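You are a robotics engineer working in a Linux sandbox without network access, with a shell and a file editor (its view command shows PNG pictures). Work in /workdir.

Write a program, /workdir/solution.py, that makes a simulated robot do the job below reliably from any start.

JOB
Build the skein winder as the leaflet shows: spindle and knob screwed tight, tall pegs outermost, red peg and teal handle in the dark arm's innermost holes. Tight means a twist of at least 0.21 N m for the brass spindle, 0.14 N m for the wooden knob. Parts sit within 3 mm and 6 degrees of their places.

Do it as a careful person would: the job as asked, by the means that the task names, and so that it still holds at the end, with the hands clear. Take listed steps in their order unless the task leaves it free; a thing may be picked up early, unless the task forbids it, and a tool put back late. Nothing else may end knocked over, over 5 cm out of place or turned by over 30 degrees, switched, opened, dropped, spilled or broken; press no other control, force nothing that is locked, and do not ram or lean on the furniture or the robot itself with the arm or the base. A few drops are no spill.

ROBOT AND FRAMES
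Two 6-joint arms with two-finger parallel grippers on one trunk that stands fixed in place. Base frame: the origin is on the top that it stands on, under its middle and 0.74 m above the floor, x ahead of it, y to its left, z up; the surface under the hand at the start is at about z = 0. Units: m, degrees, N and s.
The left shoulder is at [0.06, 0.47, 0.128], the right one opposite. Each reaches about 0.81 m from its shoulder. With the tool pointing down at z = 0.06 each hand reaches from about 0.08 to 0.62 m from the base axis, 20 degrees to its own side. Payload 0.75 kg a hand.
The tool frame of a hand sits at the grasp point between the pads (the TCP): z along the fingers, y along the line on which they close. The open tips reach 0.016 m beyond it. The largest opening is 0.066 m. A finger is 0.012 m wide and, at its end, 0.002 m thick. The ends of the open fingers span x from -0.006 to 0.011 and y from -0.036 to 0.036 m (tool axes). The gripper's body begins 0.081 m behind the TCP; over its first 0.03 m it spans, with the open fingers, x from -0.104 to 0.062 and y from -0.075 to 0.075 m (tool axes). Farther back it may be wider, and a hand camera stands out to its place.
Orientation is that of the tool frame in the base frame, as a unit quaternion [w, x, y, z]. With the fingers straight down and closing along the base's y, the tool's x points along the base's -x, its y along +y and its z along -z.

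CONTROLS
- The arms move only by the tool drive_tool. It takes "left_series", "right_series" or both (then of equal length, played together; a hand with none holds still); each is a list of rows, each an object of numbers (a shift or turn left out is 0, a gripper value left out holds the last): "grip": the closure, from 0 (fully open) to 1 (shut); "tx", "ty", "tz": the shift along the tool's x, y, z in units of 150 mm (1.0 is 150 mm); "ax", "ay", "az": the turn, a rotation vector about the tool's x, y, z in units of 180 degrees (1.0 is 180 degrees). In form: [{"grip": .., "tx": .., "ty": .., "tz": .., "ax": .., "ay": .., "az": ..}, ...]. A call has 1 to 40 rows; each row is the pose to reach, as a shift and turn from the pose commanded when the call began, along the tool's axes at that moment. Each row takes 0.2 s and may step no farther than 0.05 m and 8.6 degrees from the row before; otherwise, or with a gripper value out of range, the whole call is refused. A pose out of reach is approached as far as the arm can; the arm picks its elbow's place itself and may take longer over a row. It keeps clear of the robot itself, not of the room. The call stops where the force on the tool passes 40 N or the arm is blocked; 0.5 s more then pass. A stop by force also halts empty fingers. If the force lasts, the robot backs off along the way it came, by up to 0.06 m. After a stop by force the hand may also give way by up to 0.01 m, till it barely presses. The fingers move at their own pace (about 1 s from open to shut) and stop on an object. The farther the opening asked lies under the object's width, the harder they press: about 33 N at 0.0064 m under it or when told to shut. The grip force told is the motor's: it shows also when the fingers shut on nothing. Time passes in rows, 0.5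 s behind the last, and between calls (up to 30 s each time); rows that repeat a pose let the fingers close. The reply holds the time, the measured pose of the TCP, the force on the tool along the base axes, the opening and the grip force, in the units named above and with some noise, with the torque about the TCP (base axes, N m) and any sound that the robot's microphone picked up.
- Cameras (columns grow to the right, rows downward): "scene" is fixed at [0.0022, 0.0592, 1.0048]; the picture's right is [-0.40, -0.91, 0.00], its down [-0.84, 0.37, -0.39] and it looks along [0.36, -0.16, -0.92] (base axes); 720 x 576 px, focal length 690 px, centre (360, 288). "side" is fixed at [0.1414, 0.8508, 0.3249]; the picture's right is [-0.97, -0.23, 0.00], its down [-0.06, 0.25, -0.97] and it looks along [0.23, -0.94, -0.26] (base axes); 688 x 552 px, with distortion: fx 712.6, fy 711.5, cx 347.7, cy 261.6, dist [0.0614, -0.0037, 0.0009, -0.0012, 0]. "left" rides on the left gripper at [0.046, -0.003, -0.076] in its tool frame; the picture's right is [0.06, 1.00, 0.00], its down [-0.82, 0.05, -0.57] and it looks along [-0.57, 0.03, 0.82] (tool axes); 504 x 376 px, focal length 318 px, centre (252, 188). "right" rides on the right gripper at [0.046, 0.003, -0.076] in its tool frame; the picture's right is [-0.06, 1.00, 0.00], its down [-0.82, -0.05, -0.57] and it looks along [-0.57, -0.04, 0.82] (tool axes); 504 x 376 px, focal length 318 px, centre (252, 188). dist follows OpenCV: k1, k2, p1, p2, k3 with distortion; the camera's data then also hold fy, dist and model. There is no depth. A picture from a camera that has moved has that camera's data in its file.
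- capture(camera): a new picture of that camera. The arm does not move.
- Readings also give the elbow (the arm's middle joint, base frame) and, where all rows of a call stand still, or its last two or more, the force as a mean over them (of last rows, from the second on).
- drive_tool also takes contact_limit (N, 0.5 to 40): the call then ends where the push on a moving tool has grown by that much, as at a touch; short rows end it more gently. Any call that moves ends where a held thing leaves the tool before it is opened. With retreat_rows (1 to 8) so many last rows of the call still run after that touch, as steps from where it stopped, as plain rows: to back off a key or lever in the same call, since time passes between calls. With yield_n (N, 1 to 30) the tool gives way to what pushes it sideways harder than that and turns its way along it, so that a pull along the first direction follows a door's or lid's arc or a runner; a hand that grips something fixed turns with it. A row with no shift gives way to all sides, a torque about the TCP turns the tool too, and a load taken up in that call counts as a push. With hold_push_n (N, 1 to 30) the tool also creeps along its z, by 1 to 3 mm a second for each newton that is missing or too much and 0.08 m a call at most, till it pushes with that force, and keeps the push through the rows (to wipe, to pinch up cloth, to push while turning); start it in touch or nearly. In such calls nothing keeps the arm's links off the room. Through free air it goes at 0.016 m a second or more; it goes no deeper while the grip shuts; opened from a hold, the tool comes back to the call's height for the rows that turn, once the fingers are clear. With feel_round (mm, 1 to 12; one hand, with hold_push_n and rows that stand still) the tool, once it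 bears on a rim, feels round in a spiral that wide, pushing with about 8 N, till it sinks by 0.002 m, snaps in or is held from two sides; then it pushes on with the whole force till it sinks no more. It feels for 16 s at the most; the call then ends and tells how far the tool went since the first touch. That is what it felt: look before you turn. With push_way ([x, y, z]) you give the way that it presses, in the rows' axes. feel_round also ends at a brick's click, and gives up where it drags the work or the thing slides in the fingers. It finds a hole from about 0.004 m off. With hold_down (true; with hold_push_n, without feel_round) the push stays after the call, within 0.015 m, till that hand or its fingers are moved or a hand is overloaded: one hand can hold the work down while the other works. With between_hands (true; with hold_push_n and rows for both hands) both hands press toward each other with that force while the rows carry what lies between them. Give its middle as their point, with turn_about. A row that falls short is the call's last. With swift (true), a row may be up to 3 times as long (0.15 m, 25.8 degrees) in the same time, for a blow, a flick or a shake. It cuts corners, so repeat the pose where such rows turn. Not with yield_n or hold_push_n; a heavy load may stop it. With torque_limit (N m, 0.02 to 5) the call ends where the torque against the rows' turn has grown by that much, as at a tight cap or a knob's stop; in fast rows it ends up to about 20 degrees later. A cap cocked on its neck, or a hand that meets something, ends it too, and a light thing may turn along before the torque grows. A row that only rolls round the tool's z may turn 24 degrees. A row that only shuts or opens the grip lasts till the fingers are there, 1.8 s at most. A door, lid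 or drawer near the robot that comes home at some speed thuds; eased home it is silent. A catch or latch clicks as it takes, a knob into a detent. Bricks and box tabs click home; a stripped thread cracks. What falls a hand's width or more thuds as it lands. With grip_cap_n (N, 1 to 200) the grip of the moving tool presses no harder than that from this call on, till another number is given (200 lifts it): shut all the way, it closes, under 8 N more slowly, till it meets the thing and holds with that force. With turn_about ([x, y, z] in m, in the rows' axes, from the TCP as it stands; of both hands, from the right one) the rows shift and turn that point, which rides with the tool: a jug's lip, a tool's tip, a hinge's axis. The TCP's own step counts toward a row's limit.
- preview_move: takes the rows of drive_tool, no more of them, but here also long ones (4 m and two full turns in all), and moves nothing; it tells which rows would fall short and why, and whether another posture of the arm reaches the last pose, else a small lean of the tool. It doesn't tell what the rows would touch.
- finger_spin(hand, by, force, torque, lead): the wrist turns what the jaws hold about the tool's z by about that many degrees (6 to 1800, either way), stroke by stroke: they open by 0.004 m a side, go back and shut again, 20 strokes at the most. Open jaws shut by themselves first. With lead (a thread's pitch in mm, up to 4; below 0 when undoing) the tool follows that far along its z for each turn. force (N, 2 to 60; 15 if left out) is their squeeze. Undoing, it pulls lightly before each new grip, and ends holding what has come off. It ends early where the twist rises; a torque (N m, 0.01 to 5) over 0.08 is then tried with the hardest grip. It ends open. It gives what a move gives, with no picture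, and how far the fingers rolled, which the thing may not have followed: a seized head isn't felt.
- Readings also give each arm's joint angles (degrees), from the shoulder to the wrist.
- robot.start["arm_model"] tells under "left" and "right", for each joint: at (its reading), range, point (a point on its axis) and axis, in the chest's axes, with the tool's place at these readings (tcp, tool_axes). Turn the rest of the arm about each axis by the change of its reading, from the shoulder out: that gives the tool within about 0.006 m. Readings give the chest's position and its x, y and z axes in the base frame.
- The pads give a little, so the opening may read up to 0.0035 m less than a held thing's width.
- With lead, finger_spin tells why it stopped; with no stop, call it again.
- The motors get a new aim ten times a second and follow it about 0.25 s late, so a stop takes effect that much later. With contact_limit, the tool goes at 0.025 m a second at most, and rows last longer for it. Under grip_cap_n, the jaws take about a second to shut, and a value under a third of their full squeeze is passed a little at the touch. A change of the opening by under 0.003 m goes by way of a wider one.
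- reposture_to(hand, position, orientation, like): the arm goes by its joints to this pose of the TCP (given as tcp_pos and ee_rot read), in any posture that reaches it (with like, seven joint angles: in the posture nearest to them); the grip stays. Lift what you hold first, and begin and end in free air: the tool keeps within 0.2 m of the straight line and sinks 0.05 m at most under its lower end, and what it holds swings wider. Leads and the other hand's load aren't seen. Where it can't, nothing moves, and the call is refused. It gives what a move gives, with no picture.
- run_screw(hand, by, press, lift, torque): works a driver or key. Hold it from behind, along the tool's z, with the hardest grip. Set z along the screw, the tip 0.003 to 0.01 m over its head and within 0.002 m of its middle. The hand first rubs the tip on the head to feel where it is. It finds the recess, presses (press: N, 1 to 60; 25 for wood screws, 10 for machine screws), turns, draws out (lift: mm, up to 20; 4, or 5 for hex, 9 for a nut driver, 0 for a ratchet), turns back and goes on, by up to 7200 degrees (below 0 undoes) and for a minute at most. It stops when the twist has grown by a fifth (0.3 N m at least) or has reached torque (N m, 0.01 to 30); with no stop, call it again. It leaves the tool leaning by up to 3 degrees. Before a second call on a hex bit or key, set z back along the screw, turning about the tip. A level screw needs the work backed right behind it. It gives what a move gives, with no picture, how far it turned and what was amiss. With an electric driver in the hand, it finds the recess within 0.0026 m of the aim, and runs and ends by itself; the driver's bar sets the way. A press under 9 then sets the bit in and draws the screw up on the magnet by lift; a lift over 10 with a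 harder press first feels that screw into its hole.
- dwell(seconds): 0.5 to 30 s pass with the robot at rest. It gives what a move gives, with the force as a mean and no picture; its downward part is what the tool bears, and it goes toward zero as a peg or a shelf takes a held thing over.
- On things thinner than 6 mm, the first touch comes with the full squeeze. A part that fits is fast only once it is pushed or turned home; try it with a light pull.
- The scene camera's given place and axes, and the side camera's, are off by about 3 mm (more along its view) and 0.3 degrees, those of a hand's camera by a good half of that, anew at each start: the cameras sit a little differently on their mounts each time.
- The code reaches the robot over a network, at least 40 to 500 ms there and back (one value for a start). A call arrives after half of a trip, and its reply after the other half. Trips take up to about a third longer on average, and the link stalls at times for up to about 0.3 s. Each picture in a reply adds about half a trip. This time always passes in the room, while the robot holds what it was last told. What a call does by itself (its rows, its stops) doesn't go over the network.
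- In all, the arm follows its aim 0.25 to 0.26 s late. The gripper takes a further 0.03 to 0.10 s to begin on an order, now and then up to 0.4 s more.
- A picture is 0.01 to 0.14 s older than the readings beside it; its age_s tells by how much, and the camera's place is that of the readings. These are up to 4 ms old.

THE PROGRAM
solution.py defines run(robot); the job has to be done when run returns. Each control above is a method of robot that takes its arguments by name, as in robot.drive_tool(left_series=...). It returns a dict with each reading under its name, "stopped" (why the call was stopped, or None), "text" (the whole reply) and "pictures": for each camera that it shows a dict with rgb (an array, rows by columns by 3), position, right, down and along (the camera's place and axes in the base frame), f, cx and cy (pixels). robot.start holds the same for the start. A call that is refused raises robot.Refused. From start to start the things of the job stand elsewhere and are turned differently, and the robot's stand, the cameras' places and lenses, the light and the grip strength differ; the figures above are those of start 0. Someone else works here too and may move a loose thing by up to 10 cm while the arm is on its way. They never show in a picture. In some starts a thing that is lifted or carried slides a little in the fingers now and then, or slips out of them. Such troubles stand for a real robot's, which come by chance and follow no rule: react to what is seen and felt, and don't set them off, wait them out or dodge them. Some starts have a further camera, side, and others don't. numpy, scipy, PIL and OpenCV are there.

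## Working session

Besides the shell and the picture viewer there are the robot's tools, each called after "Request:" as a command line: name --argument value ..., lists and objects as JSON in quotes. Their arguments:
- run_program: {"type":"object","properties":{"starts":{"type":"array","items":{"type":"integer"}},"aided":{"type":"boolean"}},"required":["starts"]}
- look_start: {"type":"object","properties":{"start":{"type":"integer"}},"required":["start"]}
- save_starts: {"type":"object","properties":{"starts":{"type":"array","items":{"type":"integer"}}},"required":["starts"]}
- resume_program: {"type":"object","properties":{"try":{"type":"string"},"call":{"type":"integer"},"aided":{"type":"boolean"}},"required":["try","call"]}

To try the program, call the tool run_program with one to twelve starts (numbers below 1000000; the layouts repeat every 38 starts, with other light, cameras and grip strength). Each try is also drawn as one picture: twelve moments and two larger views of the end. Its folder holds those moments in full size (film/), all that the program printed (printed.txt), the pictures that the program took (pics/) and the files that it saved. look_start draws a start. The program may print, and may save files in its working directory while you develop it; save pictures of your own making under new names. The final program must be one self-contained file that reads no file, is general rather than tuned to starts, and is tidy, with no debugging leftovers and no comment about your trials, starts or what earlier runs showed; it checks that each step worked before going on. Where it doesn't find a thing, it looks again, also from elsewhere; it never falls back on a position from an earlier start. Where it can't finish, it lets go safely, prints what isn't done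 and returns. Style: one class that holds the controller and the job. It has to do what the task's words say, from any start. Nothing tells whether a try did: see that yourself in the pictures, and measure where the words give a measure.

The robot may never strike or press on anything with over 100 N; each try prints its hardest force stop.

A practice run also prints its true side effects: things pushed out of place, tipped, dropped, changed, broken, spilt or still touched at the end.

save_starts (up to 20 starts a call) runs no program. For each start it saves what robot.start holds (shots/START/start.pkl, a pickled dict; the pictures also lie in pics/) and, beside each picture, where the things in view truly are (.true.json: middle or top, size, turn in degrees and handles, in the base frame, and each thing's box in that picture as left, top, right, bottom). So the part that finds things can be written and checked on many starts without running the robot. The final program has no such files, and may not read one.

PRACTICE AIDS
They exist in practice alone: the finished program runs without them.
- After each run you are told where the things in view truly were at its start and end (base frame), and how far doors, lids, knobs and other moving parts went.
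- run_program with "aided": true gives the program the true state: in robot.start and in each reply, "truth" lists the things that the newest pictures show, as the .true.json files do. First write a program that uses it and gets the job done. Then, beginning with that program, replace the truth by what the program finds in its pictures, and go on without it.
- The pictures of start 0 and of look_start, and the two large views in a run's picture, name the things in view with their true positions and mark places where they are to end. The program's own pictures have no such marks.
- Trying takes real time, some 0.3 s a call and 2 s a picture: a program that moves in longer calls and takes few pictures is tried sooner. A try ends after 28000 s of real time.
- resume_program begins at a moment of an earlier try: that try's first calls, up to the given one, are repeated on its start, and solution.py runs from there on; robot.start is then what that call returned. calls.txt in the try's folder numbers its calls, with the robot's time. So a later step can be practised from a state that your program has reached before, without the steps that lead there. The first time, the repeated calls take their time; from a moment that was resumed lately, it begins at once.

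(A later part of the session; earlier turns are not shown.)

```bash
cd /workdir; ls; ls src dev runs; wc -l src/*; cat src/a_head.py
```

```text
dev
pics
runs
shots
solution.py
src
start0
dev:
__pycache__
ba_006_start0.pkl
ba_006_start4.pkl
base0.py
cal1.py
cal2.py
cal3.py
cal4.py
cal5.py
cal6.py
cal7.py
cal8.py
col.py
dbg.py
fit_006_start0.pkl
fit_006_start4.pkl
geo.py
harness.py
lay.py
lay2.py
lg
m0.png
m18.png
m27.png
m36.png
m9.png
mk.py
mont.py
ortho.py
plot.py
sol.py
t1.py
t2.py
t3.py
t4.py
t5.py
t6.py
t7.py
v.png
v2.png

runs:
003_start0
004_start0
005_start0
006_start0
006_start4
007_start0
008_start1
009_start0
010_start4
011_start4
012_start4
013_start4
014_start4
015_start4

src:
a_head.py
b_est.py
c_find.py
d_move.py
e_skill.py
f_job.py
  414 src/a_head.py
  304 src/b_est.py
  130 src/c_find.py
  198 src/d_move.py
  106 src/e_skill.py
   47 src/f_job.py
 1199 total
"""Builds the skein winder with two arms.

One Kalman filter holds the poses of all parts and the errors of arms and cameras.  It is fed by
fitting the parts' outlines to pictures, and every move is planned and corrected from it.
"""
import itertools
from types import SimpleNamespace

import cv2
import numpy as np
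from scipy.spatial import ConvexHull
from scipy.spatial.transform import Rotation

MM = 0.001
DEG = np.pi / 180
HANDS = ("left", "right")


# ---------------------------------------------------------------- poses

def frame(position=(0, 0, 0), rotation=np.eye(3)):
    pose = np.eye(4)
    pose[:3, :3], pose[:3, 3] = rotation, position
    return pose


def shift(x=0.0, y=0.0, z=0.0):
    return frame((x, y, z))


def screw(twist):
    """The pose of a shift and a rotation vector."""
    return frame(twist[:3], cv2.Rodrigues(np.array(twist[3:], float))[0])


def twist_of(pose):
    return np.r_[pose[:3, 3], Rotation.from_matrix(pose[:3, :3]).as_rotvec()]


def turn(axis, angle):
    i, j = {"x": (1, 2), "y": (2, 0), "z": (0, 1)}[axis]
    pose = np.eye(4)
    pose[i, i] = pose[j, j] = np.cos(angle)
    pose[j, i], pose[i, j] = np.sin(angle), -np.sin(angle)
    return pose


def inv(pose):
    return frame(-pose[:3, :3].T @ pose[:3, 3], pose[:3, :3].T)


def apply(pose, points):
    return np.asarray(points) @ pose[:3, :3].T + pose[:3, 3]


def adjoint(pose):
    x, y, z = pose[:3, 3]
    out = np.zeros((6, 6))
    out[:3, :3] = out[3:, 3:] = pose[:3, :3]
    out[:3, 3:] = np.array([[0, -z, y], [z, 0, -x], [-y, x, 0]]) @ pose[:3, :3]
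    return out


def blend(start, end, share):
    return start @ screw(twist_of(inv(start) @ end) * share)


def heading(vector):
    return np.arctan2(vector[1], vector[0])


def wrap(angle, period=2 * np.pi):
    return (angle + period / 2) % period - period / 2


def spread(mm, degrees):
    """Standard deviations of a pose: along its axes and about them."""
    return np.r_[np.broadcast_to(mm, 3) * MM, np.broadcast_to(degrees, 3) * DEG]


def pointing(position, yaw, lean=0.0):
    """A tool that points down, leaning toward the direction yaw and closing across it."""
    return frame(position) @ turn("z", yaw) @ turn("y", np.pi - lean)


# ---------------------------------------------------------------- the robot

SHOULDER = {"left": np.array([0.06, 0.47, 0.128]), "right": np.array([0.06, -0.47, 0.128])}
JOINT_SIGN = {"left": np.array([-1, 1, 1, -1, 1, -1]), "right": np.ones(6)}
LENS = {"left": np.array([46.45, -2.8, -76.15]) * MM, "right": np.array([46.45, 2.8, -76.15]) * MM}
UPPER_ARM, FOREARM, WRIST = np.array([0.06, 0.0, 0.3]), 0.3, 0.2
JOINT_LOW = np.array([-150, -95, 12, -150, 14, -165]) * DEG
JOINT_HIGH = np.array([150, 66, 168, 150, 122, 165]) * DEG
DEAD_BAND = np.array([0.3, 1.5, 0.7, 0.3, 0.3, 0.3]) * DEG
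FULL_OPENING, FINGER_TIP = 0.066, 0.016
DRIFT = spread(0.35, 0.15)
ROW_UNITS = np.repeat([0.15, np.pi], 3)
GOOD_FIT = 0.3
TABLE = ((-0.03, -0.58), (0.74, 0.5))


def arm_frames(joints):
    """The frames of the six joints and of the tool, from the shoulder."""
    steps = (turn("z", joints[0]), turn("y", joints[1]), frame(UPPER_ARM) @ turn("y", joints[2] - np.pi / 2),
             shift(FOREARM) @ turn("x", joints[3]), turn("y", joints[4]), turn("x", joints[5]),
             shift(WRIST) @ turn("y", np.pi / 2))
    return list(itertools.accumulate(steps, np.matmul))


def joint_twists(frames):
    return np.stack([adjoint(pose)[:, axis] for pose, axis in zip(frames, (5, 4, 4, 3, 4, 3))], 1)


def arm_joints(tool):
    """The joint angles for a tool pose given from the shoulder; the arm stretches toward a far one."""
    wrist = tool[:3, 3] - WRIST * tool[:3, 2]
    upper, crook = np.linalg.norm(UPPER_ARM), np.arctan2(UPPER_ARM[0], UPPER_ARM[2])
    span = np.clip(np.linalg.norm(wrist), 0.02, upper + FOREARM - 1e-6)
    rise = np.arccos((upper ** 2 + span ** 2 - FOREARM ** 2) / (2 * upper * span))
    bend = np.arccos((upper ** 2 + FOREARM ** 2 - span ** 2) / (2 * upper * FOREARM))
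    waist, elbow = heading(wrist), np.pi - bend + crook
    shoulder = np.arctan2(np.hypot(*wrist[:2]), wrist[2]) - rise - crook
    rest = inv(turn("z", waist) @ turn("y", shoulder + elbow - np.pi / 2)) @ tool @ turn("y", -np.pi / 2)
    return np.array([waist, shoulder, elbow, np.arctan2(rest[1, 0], -rest[2, 0]),
                     np.arccos(np.clip(rest[0, 0], -1, 1)), np.arctan2(rest[0, 1], rest[0, 2])])


def corners(*ranges):
    return np.array(list(itertools.product(*ranges)), float) * MM


def solid(points):
    hull = ConvexHull(points)
    return SimpleNamespace(points=points[hull.vertices], planes=np.unique(hull.equations.round(6), axis=0))


def distance_to(piece, points):
    """A lower bound on the distance of the nearest of the points from a convex solid."""
    return (points @ piece.planes[:, :3].T + piece.planes[:, 3]).max(1).min()


def column(x, y, radius, height):
    return np.array([(x + radius * np.cos(a), y + radius * np.sin(a), z)
                     for a in np.arange(0, 2 * np.pi, 0.025 / max(radius, 0.025)) for z in np.arange(height, 0, -0.03)])


FINGER = (np.vstack([corners((-6, 11), (0, 3), (16,)), corners((-26, 26), (0, 27), (-45,))]),
          corners((-28, 28), (0, 45), (-45, -72)))
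PALM = [solid(corners(*box)) for box in (((-30, 40), (-78, 78), (-72, -102)), ((-104, 0), (-28, 28), (-81, -140)),
                                         ((-45, 62), (-40, 40), (-81, -230)))]
FINGERS = {side: [solid(piece * [1, side, 1]) for piece in FINGER] for side in (-1, 1)}


# ---------------------------------------------------------------- the parts

def grid(low, high, step):
    axes = [np.linspace(a, b, int(np.ceil((b - a) / step)) + 1) for a, b in zip(low, high)]
    return np.stack(np.meshgrid(*axes), -1).reshape(-1, len(axes))


def bar(colour, length, width, height, notch=0.0, notch_up=True, holes=()):
    """A bar along x with its underside at z = 0, with a halving notch; holes are (x, y, radius)."""
    end, side, top, cut, mid = length / 2 * MM, width / 2 * MM, height * MM, notch / 2 * MM, height / 2 * MM
    lap = (0, mid) if notch_up else (mid, top)
    if not notch:
        outline, lap = [(-end, 0), (end, 0), (end, top), (-end, top)], (0, top)
        boxes = [((-end, -side, 0), (end, side, top))]
    else:
        outline = [(-end, 0), (end, 0), (end, top), (cut, top), (cut, mid), (-cut, mid), (-cut, top), (-end, top)]
        outline = [(x, z if notch_up else top - z) for x, z in outline]
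        boxes = [((-end, -side, 0), (-cut, side, top)), ((cut, -side, 0), (end, side, top)),
                 ((-cut, -side, lap[0]), (cut, side, lap[1]))]
    return SimpleNamespace(
        colour=colour, profile=None, outline=outline, boxes=boxes, end=end, side=side, top=top, rests=[np.eye(4)],
        halo=np.array([(x * end, y * (side + 0.007), top) for x in np.linspace(-0.9, 0.9, 7) for y in (-1, 1)]
                      + [(x * (end + d), 0, top) for x in (-1, 1) for d in (0.008, 0.016, 0.024)]),
        box=solid(corners((-length / 2, length / 2), (-width / 2, width / 2), (0, height))),
        rings=[(x * MM, y * MM, top if x or y else lap[1], r * MM) for x, y, r in holes],
        core=grid((-0.9 * end, -0.6 * side, 0.8 * top), (0.9 * end, 0.6 * side, 0.8 * top), 0.025),
        cloud=np.vstack([grid((low[0], low[1], high[2]), high, 0.01) for low, high in boxes]))


def leaflet():
    """A sheet that leans back, known by its twelve brown pictures on white."""
    sheet = bar("print", 297, 420, 1)
    sheet.rests = [turn("y", -62 * DEG) @ shift(sheet.end)]
    sheet.core = corners((-105, -20, 62), (-152, -51, 51, 152), (1,))
    sheet.halo = np.vstack([corners((-142, 118, 142), (-150, -75, 0, 75, 150), (1,)),
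                            corners((-105, -20, 62), (-207, 207), (1,))])
    sheet.cloud = grid((-sheet.end, -sheet.side, 0), (sheet.end, sheet.side, 0), 0.02)
    return sheet


def lying(first, second):
    """The pose of a turned part that lies on two rims, each given as (z, radius)."""
    tilt = np.pi / 2 - np.arctan2(second[1] - first[1], second[0] - first[0])
    return turn("y", tilt) @ shift(-first[1] * MM, 0, -first[0] * MM)


def turned(colour, profile, core, rests=(), bore=0.0):
    """A part turned about z; the profile is (z, radius), and the colour shows between the heights core."""
    profile = np.array([(0, 0)] + profile + [(profile[-1][0], 0)], float) * MM
    top, side = profile.max(0)
    angles = np.arange(8) * np.pi / 4
    heights = np.r_[profile[1:-1, 0], np.arange(0, top, 0.012)]
    radii = np.r_[profile[1:-1, 1], np.interp(np.arange(0, top, 0.012), *profile[1:-1].T)]
    inner = (bore * MM + side) / 2 if bore else 0.4 * side
    return SimpleNamespace(
        colour=colour, profile=profile, outline=[], boxes=[], end=side, side=side, top=top,
        box=solid(corners((-side, side), (-side, side), (0, top)) / MM),
        rings=[(0, 0, top, bore * MM)] if bore else [], rests=[np.eye(4), *rests],
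        core=np.array([(inner * np.cos(a), inner * np.sin(a), z) for z in np.linspace(*core, 3) * MM for a in angles]),
        cloud=np.array([(r * np.cos(a), r * np.sin(a), z) for z, r in zip(heights, radii) for a in angles]))


ARM_HOLES = [(x, 0, 4.15) for x in (0, -55, 55, -95, 95, -135, 135)]
BOARD_HOLES = [(52, 55, 4.15), (52, -55, 4.15), (-20, 27.5, 4.15)]
SHAPES = {
    "foot": bar("pale", 220, 36, 20, 37, True, [(0, 0, 7)]),
    "cross foot": bar("dark", 220, 36, 20, 37, False, [(0, 0, 4.5)]),
    "pale arm": bar("pale", 300, 30, 16, 30.8, True, ARM_HOLES),
    "dark arm": bar("dark", 300, 30, 16, 30.8, False, ARM_HOLES),
    "board": bar("board", 275, 160, 18, holes=BOARD_HOLES),
    "leaflet": leaflet(),
    "spindle": turned("brass", [(0, 3.8), (14, 3.8), (14, 13.8), (38, 13.8), (38, 4), (60, 4), (60, 3), (69, 3)],
                      (20, 32), [lying((14, 13.8), (38, 13.8))]),
    "knob": turned("dark", [(0, 15), (12, 15), (18, 9), (20, 4)], (4, 13),
                   [shift(z=0.02) @ turn("y", np.pi), lying((0, 15), (12, 15))]),
    "red peg": turned("red", [(0, 3.8), (11, 3.8), (11, 6.5), (36, 6.5), (42, 9), (48, 5)], (17, 42),
                      [lying((11, 6.5), (42, 9))]),
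    "handle": turned("teal", [(0, 3.9), (11, 3.9), (11, 7.6), (25, 7.8), (42, 11.8), (58, 12), (67, 6)], (22, 58),
                     [lying((11, 7.6), (42, 11.8))]),
}
WASHERS = {"first washer": (-101, 35, 26), "second washer": (-101, -35, 26)}
TALL_PEGS = {f"tall peg {k + 1}": (x, y, 7)
             for k, (x, y) in enumerate([(52.5, 0), (112.5, 55), (112.5, 0), (112.5, -55)])}
SHAPES.update(dict.fromkeys(WASHERS, turned("white", [(0, 14), (3, 14)], (2, 3), bore=4.4)))
SHAPES.update(dict.fromkeys(TALL_PEGS, turned("tan", [(0, 3.9), (11, 3.9), (11, 7), (83, 7), (93, 9), (99, 5)],
                                              (25, 90), [lying((11, 7), (93, 9))])))
BARS = ("foot", "cross foot", "pale arm", "dark arm")
SMALL_PARTS = ("spindle", "red peg", "handle", "knob")

PICK_GAP, RELEASE_GAP = 0.016, 0.009
GRIP_HEIGHT = {"spindle": 26, "knob": 7, "red peg": 42, "handle": 50, **dict.fromkeys(TALL_PEGS, 93),
               **dict.fromkeys(WASHERS, 1.5)}


def holds_on(name):
    """The ways to hold a part, as (cost, tool pose in the part's frame)."""
    shape, holds = SHAPES[name], []
    if name in BARS:
        for along, lean in itertools.product((0.042, -0.042), np.array([0, 15, 30, 45, -15]) * DEG):
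            height = 0.003 + FINGER_TIP * np.cos(lean) + 0.008 * abs(np.sin(lean))
            holds.append((abs(lean - 0.2) + 0.3 * (along > 0), pointing((along, 0, height), 0, lean)))
        return holds
    for lean in np.array([0, 12, 24, 36, 48, 60, -12, -24, -36, -48]) * DEG:
        if lean == 0 or name not in WASHERS:
            depth = 0.012 if name in WASHERS or name == "knob" else 0.007 if abs(lean) < 0.7 else 0.01
            cost = abs(lean) + 2 * (lean != 0 and name in ("spindle", "knob"))
            holds.append((cost, pointing((0, 0, GRIP_HEIGHT[name] * MM), 0, lean) @ shift(z=-depth)))
    return holds


# Ranges of hue (degrees), saturation and log brightness, with the table as the neutral.
COLOURS = {
    "pale": ((0, 15), (0.22, 0.9), (-0.6, 0.6)), "dark": ((-22, 2), (0.17, 0.8), (-1.8, -0.35)),
    "board": ((-4, 10), (0.3, 0.9), (-1.3, -0.25)), "tan": ((1, 18), (0.25, 0.9), (-1.1, 0.4)),
    "brass": ((10, 30), (0.6, 3.0), (-1.6, 0.9)), "red": ((-42, -18), (0.55, 3.0), (-1.9, 0.3)),
    "teal": ((125, 178), (0.4, 3.0), (-2.0, 0.3)), "white": ((-200, 200), (-1, 0.16), (-0.45, 0.8)),
    "glint": ((12, 60), (0.06, 3.0), (0.02, 2.0)), "table": ((-200, 200), (-1, 0.16), (-9, 9)),
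    "robot": ((-200, 200), (-1, 0.17), (-5, -0.75)),
}


def outline_points(shape, eye, step):
    """Points on the edges and contours that a shape may show to an eye, and their directions."""
    points, tangents = [], []

    def line(a, b):
        a, way = np.array(a), np.subtract(b, a)
        count = max(2, int(np.linalg.norm(way) / step))
        points.append(a + np.outer((np.arange(count) + 0.5) / count, way))
        tangents.append(np.tile(way / np.linalg.norm(way), (count, 1)))

    angles = np.arange(48) * np.pi / 24
    out = np.stack([np.cos(angles), np.sin(angles), 0 * angles], 1)
    around = np.cross([0, 0, 1], out)
    for (x0, z0), (x1, z1) in zip(shape.outline, shape.outline[1:] + shape.outline[:1]):
        line((x0, -shape.side, z0), (x0, shape.side, z0))
        for y in (-shape.side, shape.side):
            line((x0, y, z0), (x1, y, z1))
    for x, y, z, radius in shape.rings:
        if eye[2] > z:
            points.append(out * radius + [x, y, z])
            tangents.append(around)
    if shape.profile is not None:
        ways = np.diff(shape.profile, axis=0)
        ways /= np.linalg.norm(ways, axis=1)[:, None]
        for k, (z, radius) in enumerate(shape.profile[1:-1], 1):
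            ring = out * radius + [0, 0, z]
            facing = [((eye - ring) * out).sum(1) * rise > (eye[2] - z) * flare for rise, flare in ways[k - 1:k + 1]]
            bend = ways[k - 1, 0] * ways[k, 1] - ways[k - 1, 1] * ways[k, 0]
            shows = (facing[0] != facing[1]) & (bend < 0) | facing[0] & facing[1] & (bend < -0.95)
            points.append(ring[shows])
            tangents.append(around[shows])
            rise, flare = ways[k]
            graze = (radius + flare / max(rise, 1e-6) * (eye[2] - z)) / (np.hypot(*eye[:2]) + 1e-9)
            if rise > 0.05 and abs(graze) < 1:
                for angle in heading(eye) + np.arccos(graze) * np.array([-1, 1]):
                    line(*[(r * np.cos(angle), r * np.sin(angle), h) for h, r in shape.profile[k:k + 2]])
    return np.vstack(points), np.vstack(tangents)


def hidden_by(shape, eye, points, skin=0.00015):
    """Which of the points the shape hides from the eye; all are given in the shape's frame."""
    rays = np.where(np.abs(points - eye) < 1e-9, 1e-9, points - eye)
    hidden = np.zeros(len(points), bool)
    for low, high in shape.boxes:
        a, b = (np.array(low) + skin - eye) / rays, (np.array(high) - skin - eye) / rays
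        enter, leave = np.minimum(a, b).max(1), np.maximum(a, b).min(1)
        hidden |= (enter < leave) & (enter < 1) & (leave > 0)
    for (z0, r0), (z1, r1) in itertools.pairwise([] if shape.profile is None else shape.profile):
        if z1 > z0:
            a, b = (z0 + skin - eye[2]) / rays[:, 2], (z1 - skin - eye[2]) / rays[:, 2]
            enter, leave = np.maximum(np.minimum(a, b), 0), np.minimum(np.maximum(a, b), 1)
            flare = (r1 - r0) / (z1 - z0)
            radius, growth = r0 - skin + flare * (eye[2] - z0), flare * rays[:, 2]
            square = (rays[:, :2] ** 2).sum(1) - growth ** 2
            linear = rays[:, :2] @ eye[:2] - radius * growth
            for t in (enter, leave, np.clip(-linear / (square + 1e-15), enter, leave)):
                hidden |= (enter < leave) & (square * t * t + 2 * linear * t + eye[:2] @ eye[:2] < radius ** 2)
    return hidden


# ---------------------------------------------------------------- pictures

def camera_pose(picture):
    left, _, right = np.linalg.svd(np.stack([picture["right"], picture["down"], picture["along"]], 1))
    return frame(picture["position"], left @ right)


def tones(rgb):
    """Log brightness and two colour contrasts."""
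    red, green, blue = np.moveaxis(np.log(rgb.astype(np.float32) + 6), -1, 0)
    return np.stack([(red + green + blue) / 3, red - blue, green - (red + blue) / 2], -1)


def colour_match(tone, colour):
    values = np.degrees(np.arctan2(tone[..., 2], tone[..., 1])), np.hypot(tone[..., 1], tone[..., 2]), tone[..., 0]
    match = 1.0
    for value, (low, high), soft in zip(values, COLOURS[colour], (6, 0.12, 0.25)):
        match = match * np.clip(np.minimum(value - low, high - value) / soft + 0.5, 0, 1)
    return match.astype(np.float32)


def sample(image, pixels, outside=0.0):
    flat = pixels.reshape(-1, pixels.shape[-2], 2).astype(np.float32)
    values = cv2.remap(image, flat, None, cv2.INTER_LINEAR, borderValue=(outside,) * 4)
    return values.reshape(pixels.shape[:-1] + image.shape[2:])


def project(view, points):
    return points[..., :2] / np.maximum(points[..., 2:], 1e-3) * view.focal + view.centre


def back_project(view, camera, pixels, height):
    """Where the rays of pixels meet a level plane."""
    rays = np.c_[(pixels - view.centre) / view.focal, np.ones(len(pixels))] @ camera[:3, :3].T
    return camera[:3, 3] + rays * ((height - camera[2, 3]) / np.minimum(rays[:, 2], -0.05))[:, None]


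def peaks(image, count, apart):
    """The pixels of the highest clear maxima."""
    rows, columns = np.nonzero((image >= cv2.dilate(image, np.ones((apart, apart)))) & (image > 0.08))
    return np.c_[columns, rows][np.argsort(-image[rows, columns])[:count]]


def pixel_motion(view, pose, points):
    """How the pixels of a body's points move with a small twist of the body."""
    seen = apply(pose, points)
    by_point = np.zeros((len(points), 2, 3))
    by_point[:, 0, 0] = by_point[:, 1, 1] = 1
    by_point[:, :, 2] = -seen[:, :2] / seen[:, 2:]
    by_shift = by_point @ pose[:3, :3] * (view.focal / seen[:, 2])[:, None, None]
    return np.concatenate([by_shift, np.cross(points[:, None], by_shift)], 2)


def contrast(rgb):
    red, green, blue = np.moveaxis(np.log(rgb + 18), -1, 0)
    return np.stack([(red + green + blue) / 3, (red - blue) * 1.2, (red + blue - 2 * green) * 0.8], -1)


def find_edges(view, pixels, normals, reach):
    """The distance to the likeliest edge along each normal, and how clear that edge is."""
    steps = np.arange(-reach - 1.5, reach + 1.51, 0.5)
    across = pixels[:, None] + normals[:, None] * steps[:, None]
    along = normals[:, None, ::-1] * [-1, 1]
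    colours = sum(sample(view.rgb, np.clip(across + along * k, 0, view.size - 1)) for k in (-1, 0, 1)) / 3
    strength, slope = (np.linalg.norm(c[:, 4:] - c[:, :-4], axis=2) for c in (contrast(colours), colours))
    steps = steps[2:-2]
    peak = np.zeros_like(strength)
    peak[:, 1:-1] = strength[:, 1:-1] * (strength[:, 1:-1] >= np.maximum(strength[:, 2:], strength[:, :-2]))
    best = (np.minimum(peak, 0.35) * np.exp(-0.5 * (steps / (0.6 * reach)) ** 2)).argmax(1)
    rows = np.arange(len(best))
    near = np.clip(best[:, None] + np.arange(-3, 4), 0, len(steps) - 1)
    weight = slope[rows[:, None], near]
    weight = np.maximum(weight - 0.5 * weight.max(1)[:, None], 0) + 1e-9
    return (weight * steps[near]).sum(1) / weight.sum(1), np.clip((peak[rows, best] - 0.04) / 0.12, 0, 1)


class Setback(Exception):
    """A step did not work out."""
```

```bash
cd /workdir; cat src/b_est.py
```

```text
class WinderBuilder:
    """The controller and the job."""

    def __init__(self, robot):
        self.robot = robot
        self.random = np.random.default_rng(0)
        self.reply = robot.start
        self.nodes, self.covariance = {}, np.zeros((0, 0))
        self.arms, self.neutral = {}, {}
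        self.add("scene", None, camera_pose(robot.start["pictures"]["scene"]), spread((3, 3, 7), 0.35))
        for hand in HANDS:
            arm = self.arms[hand] = SimpleNamespace(holds=None, way=np.zeros(6))
            self.read(hand)
            arm.aim = arm.reading
            camera = camera_pose(robot.start["pictures"][hand])
            arm.mount = frame(LENS[hand], arm.reading[:3, :3].T @ camera[:3, :3])
            arm.bias = frame(apply(arm.reading, LENS[hand]) - camera[:3, 3])
            self.add(hand + " base", None, frame(SHOULDER[hand]), spread(3, 0.5))
            self.add(hand + " joints", None, np.zeros(6), np.array([1.5, 1, 1.2, 4, 2, 3.5]) * DEG)
            self.add(hand + " tool", hand, np.eye(4), DRIFT)
            self.add(hand + " camera", hand + " tool", arm.mount, spread(2.5, 0.3))
        self.start_job()

    # ------------------------------------------------------------ the filter

    def add(self, name, parent, local, sigma):
        """Enters a frame into the filter, placed in its parent's frame."""
        size = len(self.covariance)
        if name not in self.nodes:
            self.nodes[name] = SimpleNamespace(rows=slice(size, size + 6), slack=None, lost=False)
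            self.covariance = np.pad(self.covariance, (0, 6))
        node = self.nodes[name]
        node.parent, node.local = parent, local
        self.covariance[node.rows] = self.covariance[:, node.rows] = 0
        self.covariance[node.rows, node.rows] = np.diag(np.square(sigma))

    def locate(self, name):
        """The pose of a frame, and how it moves with the filter's errors."""
        if name is None:
            return np.eye(4), np.zeros((6, len(self.covariance)))
        if name in HANDS:
            arm, offsets = self.arms[name], self.nodes[name + " joints"]
            base, motion = self.locate(name + " base")
            frames = arm_frames(arm.joints + offsets.local)
            motion[:, offsets.rows] = adjoint(base) @ joint_twists(frames)
            return base @ frames[-1] @ inv(frame(SHOULDER[name]) @ arm_frames(arm.joints)[-1]) @ arm.reading, motion
        node = self.nodes[name]
        pose, motion = self.locate(node.parent)
        pose = pose @ node.local
        motion[:, node.rows] = adjoint(pose)
        return pose, motion

    def pose(self, name):
        return self.locate(name)[0]

    def relative(self, viewer, name):
        (origin, origin_motion), (pose, motion) = self.locate(viewer), self.locate(name)
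        return inv(origin) @ pose, adjoint(inv(pose)) @ (motion - origin_motion)

    def attach(self, name, parent):
        """From now on the frame moves with this parent."""
        node = self.nodes[name]
        node.local, motion = self.relative(parent, name)
        node.parent = parent
        across = motion @ self.covariance
        across[:, node.rows] = across @ motion.T
        self.covariance[node.rows], self.covariance[:, node.rows] = across, across.T

    def loosen(self, name, about, sigma, keep=1.0):
        """Adds doubt along the axes of the frame about, and forgets what is known along those not kept."""
        rows = self.nodes[name].rows
        change = adjoint(inv(self.pose(name)) @ about)
        kept = change * np.asarray(keep) @ np.linalg.inv(change)
        self.covariance[rows] = kept @ self.covariance[rows]
        self.covariance[:, rows] = self.covariance[:, rows] @ kept.T
        self.covariance[rows, rows] += change * np.square(sigma) @ change.T

    def put(self, name, pose):
        node = self.nodes[name]
        node.local = inv(self.pose(node.parent)) @ pose

    def fuse(self, viewer, name, fit):
        """Updates the filter with a fitted pose of a frame as the viewer sees it."""
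        before = {key: node.local for key, node in self.nodes.items()}
        error = np.zeros(len(self.covariance))
        for _ in range(3):
            pose, motion = self.relative(viewer, name)
            cross = self.covariance @ motion.T
            gain = cross @ np.linalg.inv(np.eye(6) + fit.weight @ motion @ cross)
            error = gain @ (fit.pull - fit.weight @ (twist_of(inv(fit.pose) @ pose) - motion @ error))
            for key, node in self.nodes.items():
                step = error[node.rows]
                node.local = before[key] + step if key.endswith("joints") else before[key] @ screw(step)
        self.covariance -= gain @ fit.weight @ cross.T
        self.covariance = (self.covariance + self.covariance.T) / 2

    def surprise(self, viewer, name, fit):
        """The squared Mahalanobis distance of a fit from what the filter expects."""
        pose, motion = self.relative(viewer, name)
        doubt = motion @ self.covariance @ motion.T
        pull = fit.pull - fit.weight @ twist_of(inv(fit.pose) @ pose)
        scaled = np.linalg.solve(np.eye(6) + fit.weight @ doubt, pull)
        return scaled @ np.linalg.solve(fit.weight + np.eye(6), pull)

    def parts(self):
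        return [name for name in self.nodes if name in SHAPES and not self.nodes[name].lost]

    # ------------------------------------------------------------ seeing

    def view_of(self, camera, picture):
        rgb = picture["rgb"].astype(np.float32)
        view = SimpleNamespace(
            camera=camera if camera == "scene" else camera + " camera", rgb=rgb, focal=picture["f"], maps={},
            centre=np.array([picture["cx"], picture["cy"]]) - 0.5, size=np.array(rgb.shape[1::-1]))
        tone = tones(cv2.GaussianBlur(rgb, (0, 0), 0.7))
        coarse = tone[::4, ::4].reshape(-1, 3)
        plain = coarse[(np.abs(coarse[:, 1:] - self.neutral.get(camera, np.zeros(3))[1:]).max(1) < 0.25)
                       & (coarse[:, 0] > np.percentile(coarse[:, 0], 97) - 0.5)]
        if camera not in self.neutral or len(plain) > 0.15 * len(coarse):
            self.neutral[camera] = np.median(plain if len(plain) else coarse, 0)
        view.tone = tone - self.neutral[camera].astype(np.float32)
        view.blind = cv2.morphologyEx((colour_match(view.tone, "robot") > 0.4).astype(np.uint8), cv2.MORPH_OPEN,
                                      np.ones((7, 7)))
        if camera in HANDS:
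            arm = self.arms[camera]
            arm.reading = arm.bias @ camera_pose(picture) @ inv(arm.mount)
            fingers = np.zeros_like(view.blind)
            for side in FINGERS:
                for piece in FINGERS[side]:
                    points = apply(inv(self.nodes[view.camera].local), piece.points + [0, side * arm.opening / 2, 0])
                    pixels = project(view, np.maximum(points, [-1, -1, 0.008]))
                    cv2.fillConvexPoly(fingers, cv2.convexHull(pixels.astype(np.int32)), 1)
            fingers = cv2.dilate(fingers, np.ones((21, 21)))
            view.blind |= fingers & (colour_match(view.tone - np.float32([0.3, 0, 0]), "robot") > 0.4)
        view.blind = cv2.dilate(view.blind, np.ones((5, 5))).astype(np.float32)
        return view

    def edge_map(self, view, blur):
        """The picture's structure tensor at one scale."""
        if blur not in view.maps:
            smooth = cv2.GaussianBlur(contrast(view.rgb), (0, 0), blur)
            dx, dy = (cv2.Sobel(smooth, -1, *order) * (blur / 3) for order in ((1, 0), (0, 1)))
            tensor = np.dstack([(dx * dx).sum(2), 2 * (dx * dy).sum(2), (dy * dy).sum(2)])
            view.maps[blur] = tensor * (cv2.GaussianBlur(view.blind, (0, 0), blur / 2) < 0.1)[..., None]
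        return view.maps[blur]

    def colour_map(self, view, colour, blur=0):
        if (colour, blur) not in view.maps:
            if blur:
                match = cv2.GaussianBlur(self.colour_map(view, colour), (0, 0), blur)
            elif colour == "print":
                darker = cv2.morphologyEx(view.tone[..., 0], cv2.MORPH_BLACKHAT, np.ones((31, 31)))
                match = np.clip(darker / 0.2 - 0.4, 0, 1) * (1 - view.blind)
            elif colour == "brass":
                match = np.maximum(colour_match(view.tone, colour), colour_match(view.tone, "glint"))
            else:
                match = colour_match(view.tone, colour)
            view.maps[colour, blur] = match
        return view.maps[colour, blur]

    def in_sight(self, view, name, pose, others):
        """The outline and core points of a part that the picture should show, or None if they are too few."""
        shape, eye = SHAPES[name], inv(pose)[:3, 3]
        edge, tangents = outline_points(shape, eye, max(np.linalg.norm(eye) * 4 / view.focal, MM))
        points = np.vstack([edge, shape.core])
        seen = apply(pose, points)
        pixels = project(view, seen)
        on_edge = np.arange(len(points)) < len(edge)
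        front = ~on_edge
        front[on_edge] = ~hidden_by(shape, eye, edge)
        shown = front & (seen[:, 2] > 0.03) & (np.minimum(pixels, view.size - 1 - pixels).min(1) > 3)
        shown &= sample(view.blind, np.clip(pixels, -9, 9999)) < 0.01
        for other, place in others.items():
            if other != name and shown.any():
                rays = seen[shown] / np.linalg.norm(seen[shown], axis=1)[:, None]
                size = SHAPES[other].end + SHAPES[other].side + SHAPES[other].top
                if np.linalg.norm(np.cross(rays, place[:3, 3]), axis=1).min() < size:
                    shown[shown] = ~hidden_by(SHAPES[other], inv(place)[:3, 3], apply(inv(place), seen[shown]))
        chosen = np.flatnonzero(shown & on_edge)
        chosen = chosen[np.unique(np.floor(pixels[chosen] / 2) @ [1, 1000], return_index=True)[1]]
        if len(chosen) < 10:
            return None
        ways = project(view, apply(pose, edge[chosen] + 1e-4 * tangents[chosen])) - pixels[chosen]
        normals = ways[:, ::-1] * [-1, 1] / (np.linalg.norm(ways, axis=1)[:, None] + 1e-12)
        return SimpleNamespace(points=edge[chosen], pixels=pixels[chosen], normals=normals,
                               core=points[shown & ~on_edge], share=shown[on_edge].sum() / front[on_edge].sum())

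    def search(self, view, name, pose, doubt, sight):
        """Coarse to fine search, within the doubt, for the pose at which edges and colour match best."""
        thin = slice(None, None, len(sight.points) // 120 + 1)
        points, normals = np.vstack([sight.points[thin], sight.core]), sight.normals[thin]
        values, vectors = np.linalg.eigh(doubt)
        root = vectors * np.sqrt(np.maximum(values, 0))
        motion = pixel_motion(view, pose, points).reshape(-1, 6) @ root
        values, vectors = np.linalg.eigh(motion.T @ motion / len(points))
        root, reach = root @ vectors, np.sqrt(np.maximum(values, 1e-9))
        facing = np.c_[normals[:, 0] ** 2, normals[:, 0] * normals[:, 1], normals[:, 1] ** 2].astype(np.float32)
        best, width = np.zeros((1, 6)), np.full(6, 1.3)
        for blur in (8, 4, 2, 1):
            if reach.max() < blur * 1.2 or blur > max(np.ptp(sight.pixels, axis=0).min() / 5, 2):
                continue
            tried = np.vstack([best, best[self.random.integers(len(best), size=900)]
                               + self.random.normal(size=(900, 6)) * width])
            twists = tried @ root.T
            moved = points @ Rotation.from_rotvec(twists[:, 3:]).as_matrix().transpose(0, 2, 1) + twists[:, None, :3]
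            pixels = np.clip(project(view, apply(pose, moved)), -9, 9999)
            edges = (sample(self.edge_map(view, blur), pixels[:, :len(normals)]) * facing).sum(2)
            score = np.minimum(np.sqrt(np.maximum(edges, 0)) / 0.3, 1).mean(1) - 0.004 * (tried ** 2).sum(1)
            if len(sight.core):
                colours = sample(self.colour_map(view, SHAPES[name].colour, blur), pixels[:, len(normals):], 0.3)
                score += 0.5 * colours.mean(1)
            best, width = tried[np.argsort(-score)[:25]], np.minimum(0.8 * blur / reach, 0.6)
        return pose @ screw(root @ best[0])

    def fit(self, view, name, expected, doubt, others):
        """Fits a part's outline to a picture, starting from a pose expected with this covariance."""
        sight = self.in_sight(view, name, expected, others)
        if sight is None:
            return None
        pose = self.search(view, name, expected, doubt, sight)
        for reach in (4, 3, 2):
            sight = self.in_sight(view, name, pose, others)
            if sight is None:
                return None
            offsets, clear = find_edges(view, sight.pixels, sight.normals, reach)
            motion = np.einsum("ni,nij->nj", sight.normals, pixel_motion(view, pose, sight.points))
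            away, step = twist_of(inv(expected) @ pose), np.zeros(6)
            for softness in (reach / 2, reach / 4, reach / 5, reach / 5):
                trust = clear / (1 + ((offsets - motion @ step) / softness) ** 2) / (0.25 + len(offsets) / 250)
                weight, pull = motion.T * trust @ motion, motion.T * trust @ offsets
                step = np.linalg.solve(np.eye(6) + doubt @ weight, doubt @ pull - away)
            pose = pose @ screw(step)
        middle = sight.points.mean(0)
        ray = np.r_[middle - inv(pose)[:3, 3], 0, 0, 0] * 0.1 * MM / np.linalg.norm(sight.points.std(0))
        change = adjoint(frame(middle))
        floor = change * spread(0.08 + 0.3 * np.linalg.norm(pose[:3, 3]), 0.12) ** 2 @ change.T + np.outer(ray, ray)
        damp = np.linalg.inv(np.eye(6) + weight @ floor)
        edges = (clear * np.exp(-0.5 * ((offsets - motion @ step) / 0.6) ** 2)).mean()
        colours = self.colour_map(view, SHAPES[name].colour)
        colour = sample(colours, project(view, apply(pose, sight.core))).mean() if len(sight.core) else 0.4
        return SimpleNamespace(pose=pose, weight=damp @ weight, pull=damp @ (pull - weight @ step), edges=edges,
                               colour=colour, count=len(offsets), share=sight.share,
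                               score=edges * min(1, 0.3 + colour))

    def others_in(self, view):
        camera = inv(self.pose(view.camera))
        return {name: camera @ self.pose(name) for name in self.parts()}

    def track(self, view, name, boldness=1.0):
        """Updates a part from a picture: True if it is seen, False if it is missing, None if out of sight."""
        about, sigma = self.play_of(name)
        expected, motion = self.relative(view.camera, name)
        change = adjoint(inv(self.pose(name)) @ about) * sigma * boldness
        fit = self.fit(view, name, expected, motion @ self.covariance @ motion.T + change @ change.T,
                       self.others_in(view))
        self.noted(view, name, fit)
        if fit is None or fit.share < 0.15 and fit.count < 60:
            return None
        if fit.score < GOOD_FIT:
            return False if fit.share > 0.4 else None
        if self.surprise(view.camera, name, fit) > 16:
            self.loosen(name, about, sigma * boldness * 2)
        self.fuse(view.camera, name, fit)
        return True

    def noted(self, view, name, fit):
        pass

    def play_of(self, name):
        """The frame in which a part can get out of place unnoticed, and by how much."""
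        node, pose = self.nodes[name], self.pose(name)
        if node.parent is None:
            return frame(pose[:3, 3]), spread((2, 2, 0), (0, 0, 1.5))
        if node.parent.endswith("tool"):
            return self.pose(node.parent), spread((1.5, 0, 2), (0.3, 2, 0.3))
        return pose, spread((0.3, 0.3, 0.5), 0.5) if node.slack is None else node.slack

    def take_in(self, view):
        """Updates all parts that a picture shows, the largest first; tells which of them were seen."""
        others = self.others_in(view)
        sights = {name: self.in_sight(view, name, pose, others) for name, pose in others.items()}
        names = sorted((name for name in sights if sights[name]), key=lambda name: -len(sights[name].points))
        seen = {name: self.track(view, name) for name in names}
        if any(seen.values()):
            seen.update({name: self.track(view, name) for name in names if seen[name] is False})
        return seen

    def look(self, camera):
        view = self.view_of(camera, self.robot.capture(camera=camera)["pictures"][camera])
        view.seen = self.take_in(view)
        return view

    def read(self, hand):
        arm, (w, x, y, z) = self.arms[hand], self.reply[hand + "_ee_rot"]
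        arm.reading = frame(self.reply[hand + "_tcp_pos"], Rotation.from_quat([x, y, z, w]).as_matrix())
        arm.joints = np.delete(self.reply[hand + "_joint angles"], 2) * DEG * JOINT_SIGN[hand]
        arm.opening = self.reply[hand + "_gripper_width"]

    def drift(self, hand, distance):
        """The arm's unexplained error changes as the arm moves."""
        node, kept = self.nodes[hand + " tool"], np.exp(-distance / 0.2)
        node.local = screw(twist_of(node.local) * kept)
        self.loosen(hand + " tool", self.pose(hand + " tool"), DRIFT * np.sqrt(1 - kept ** 2), kept)
```

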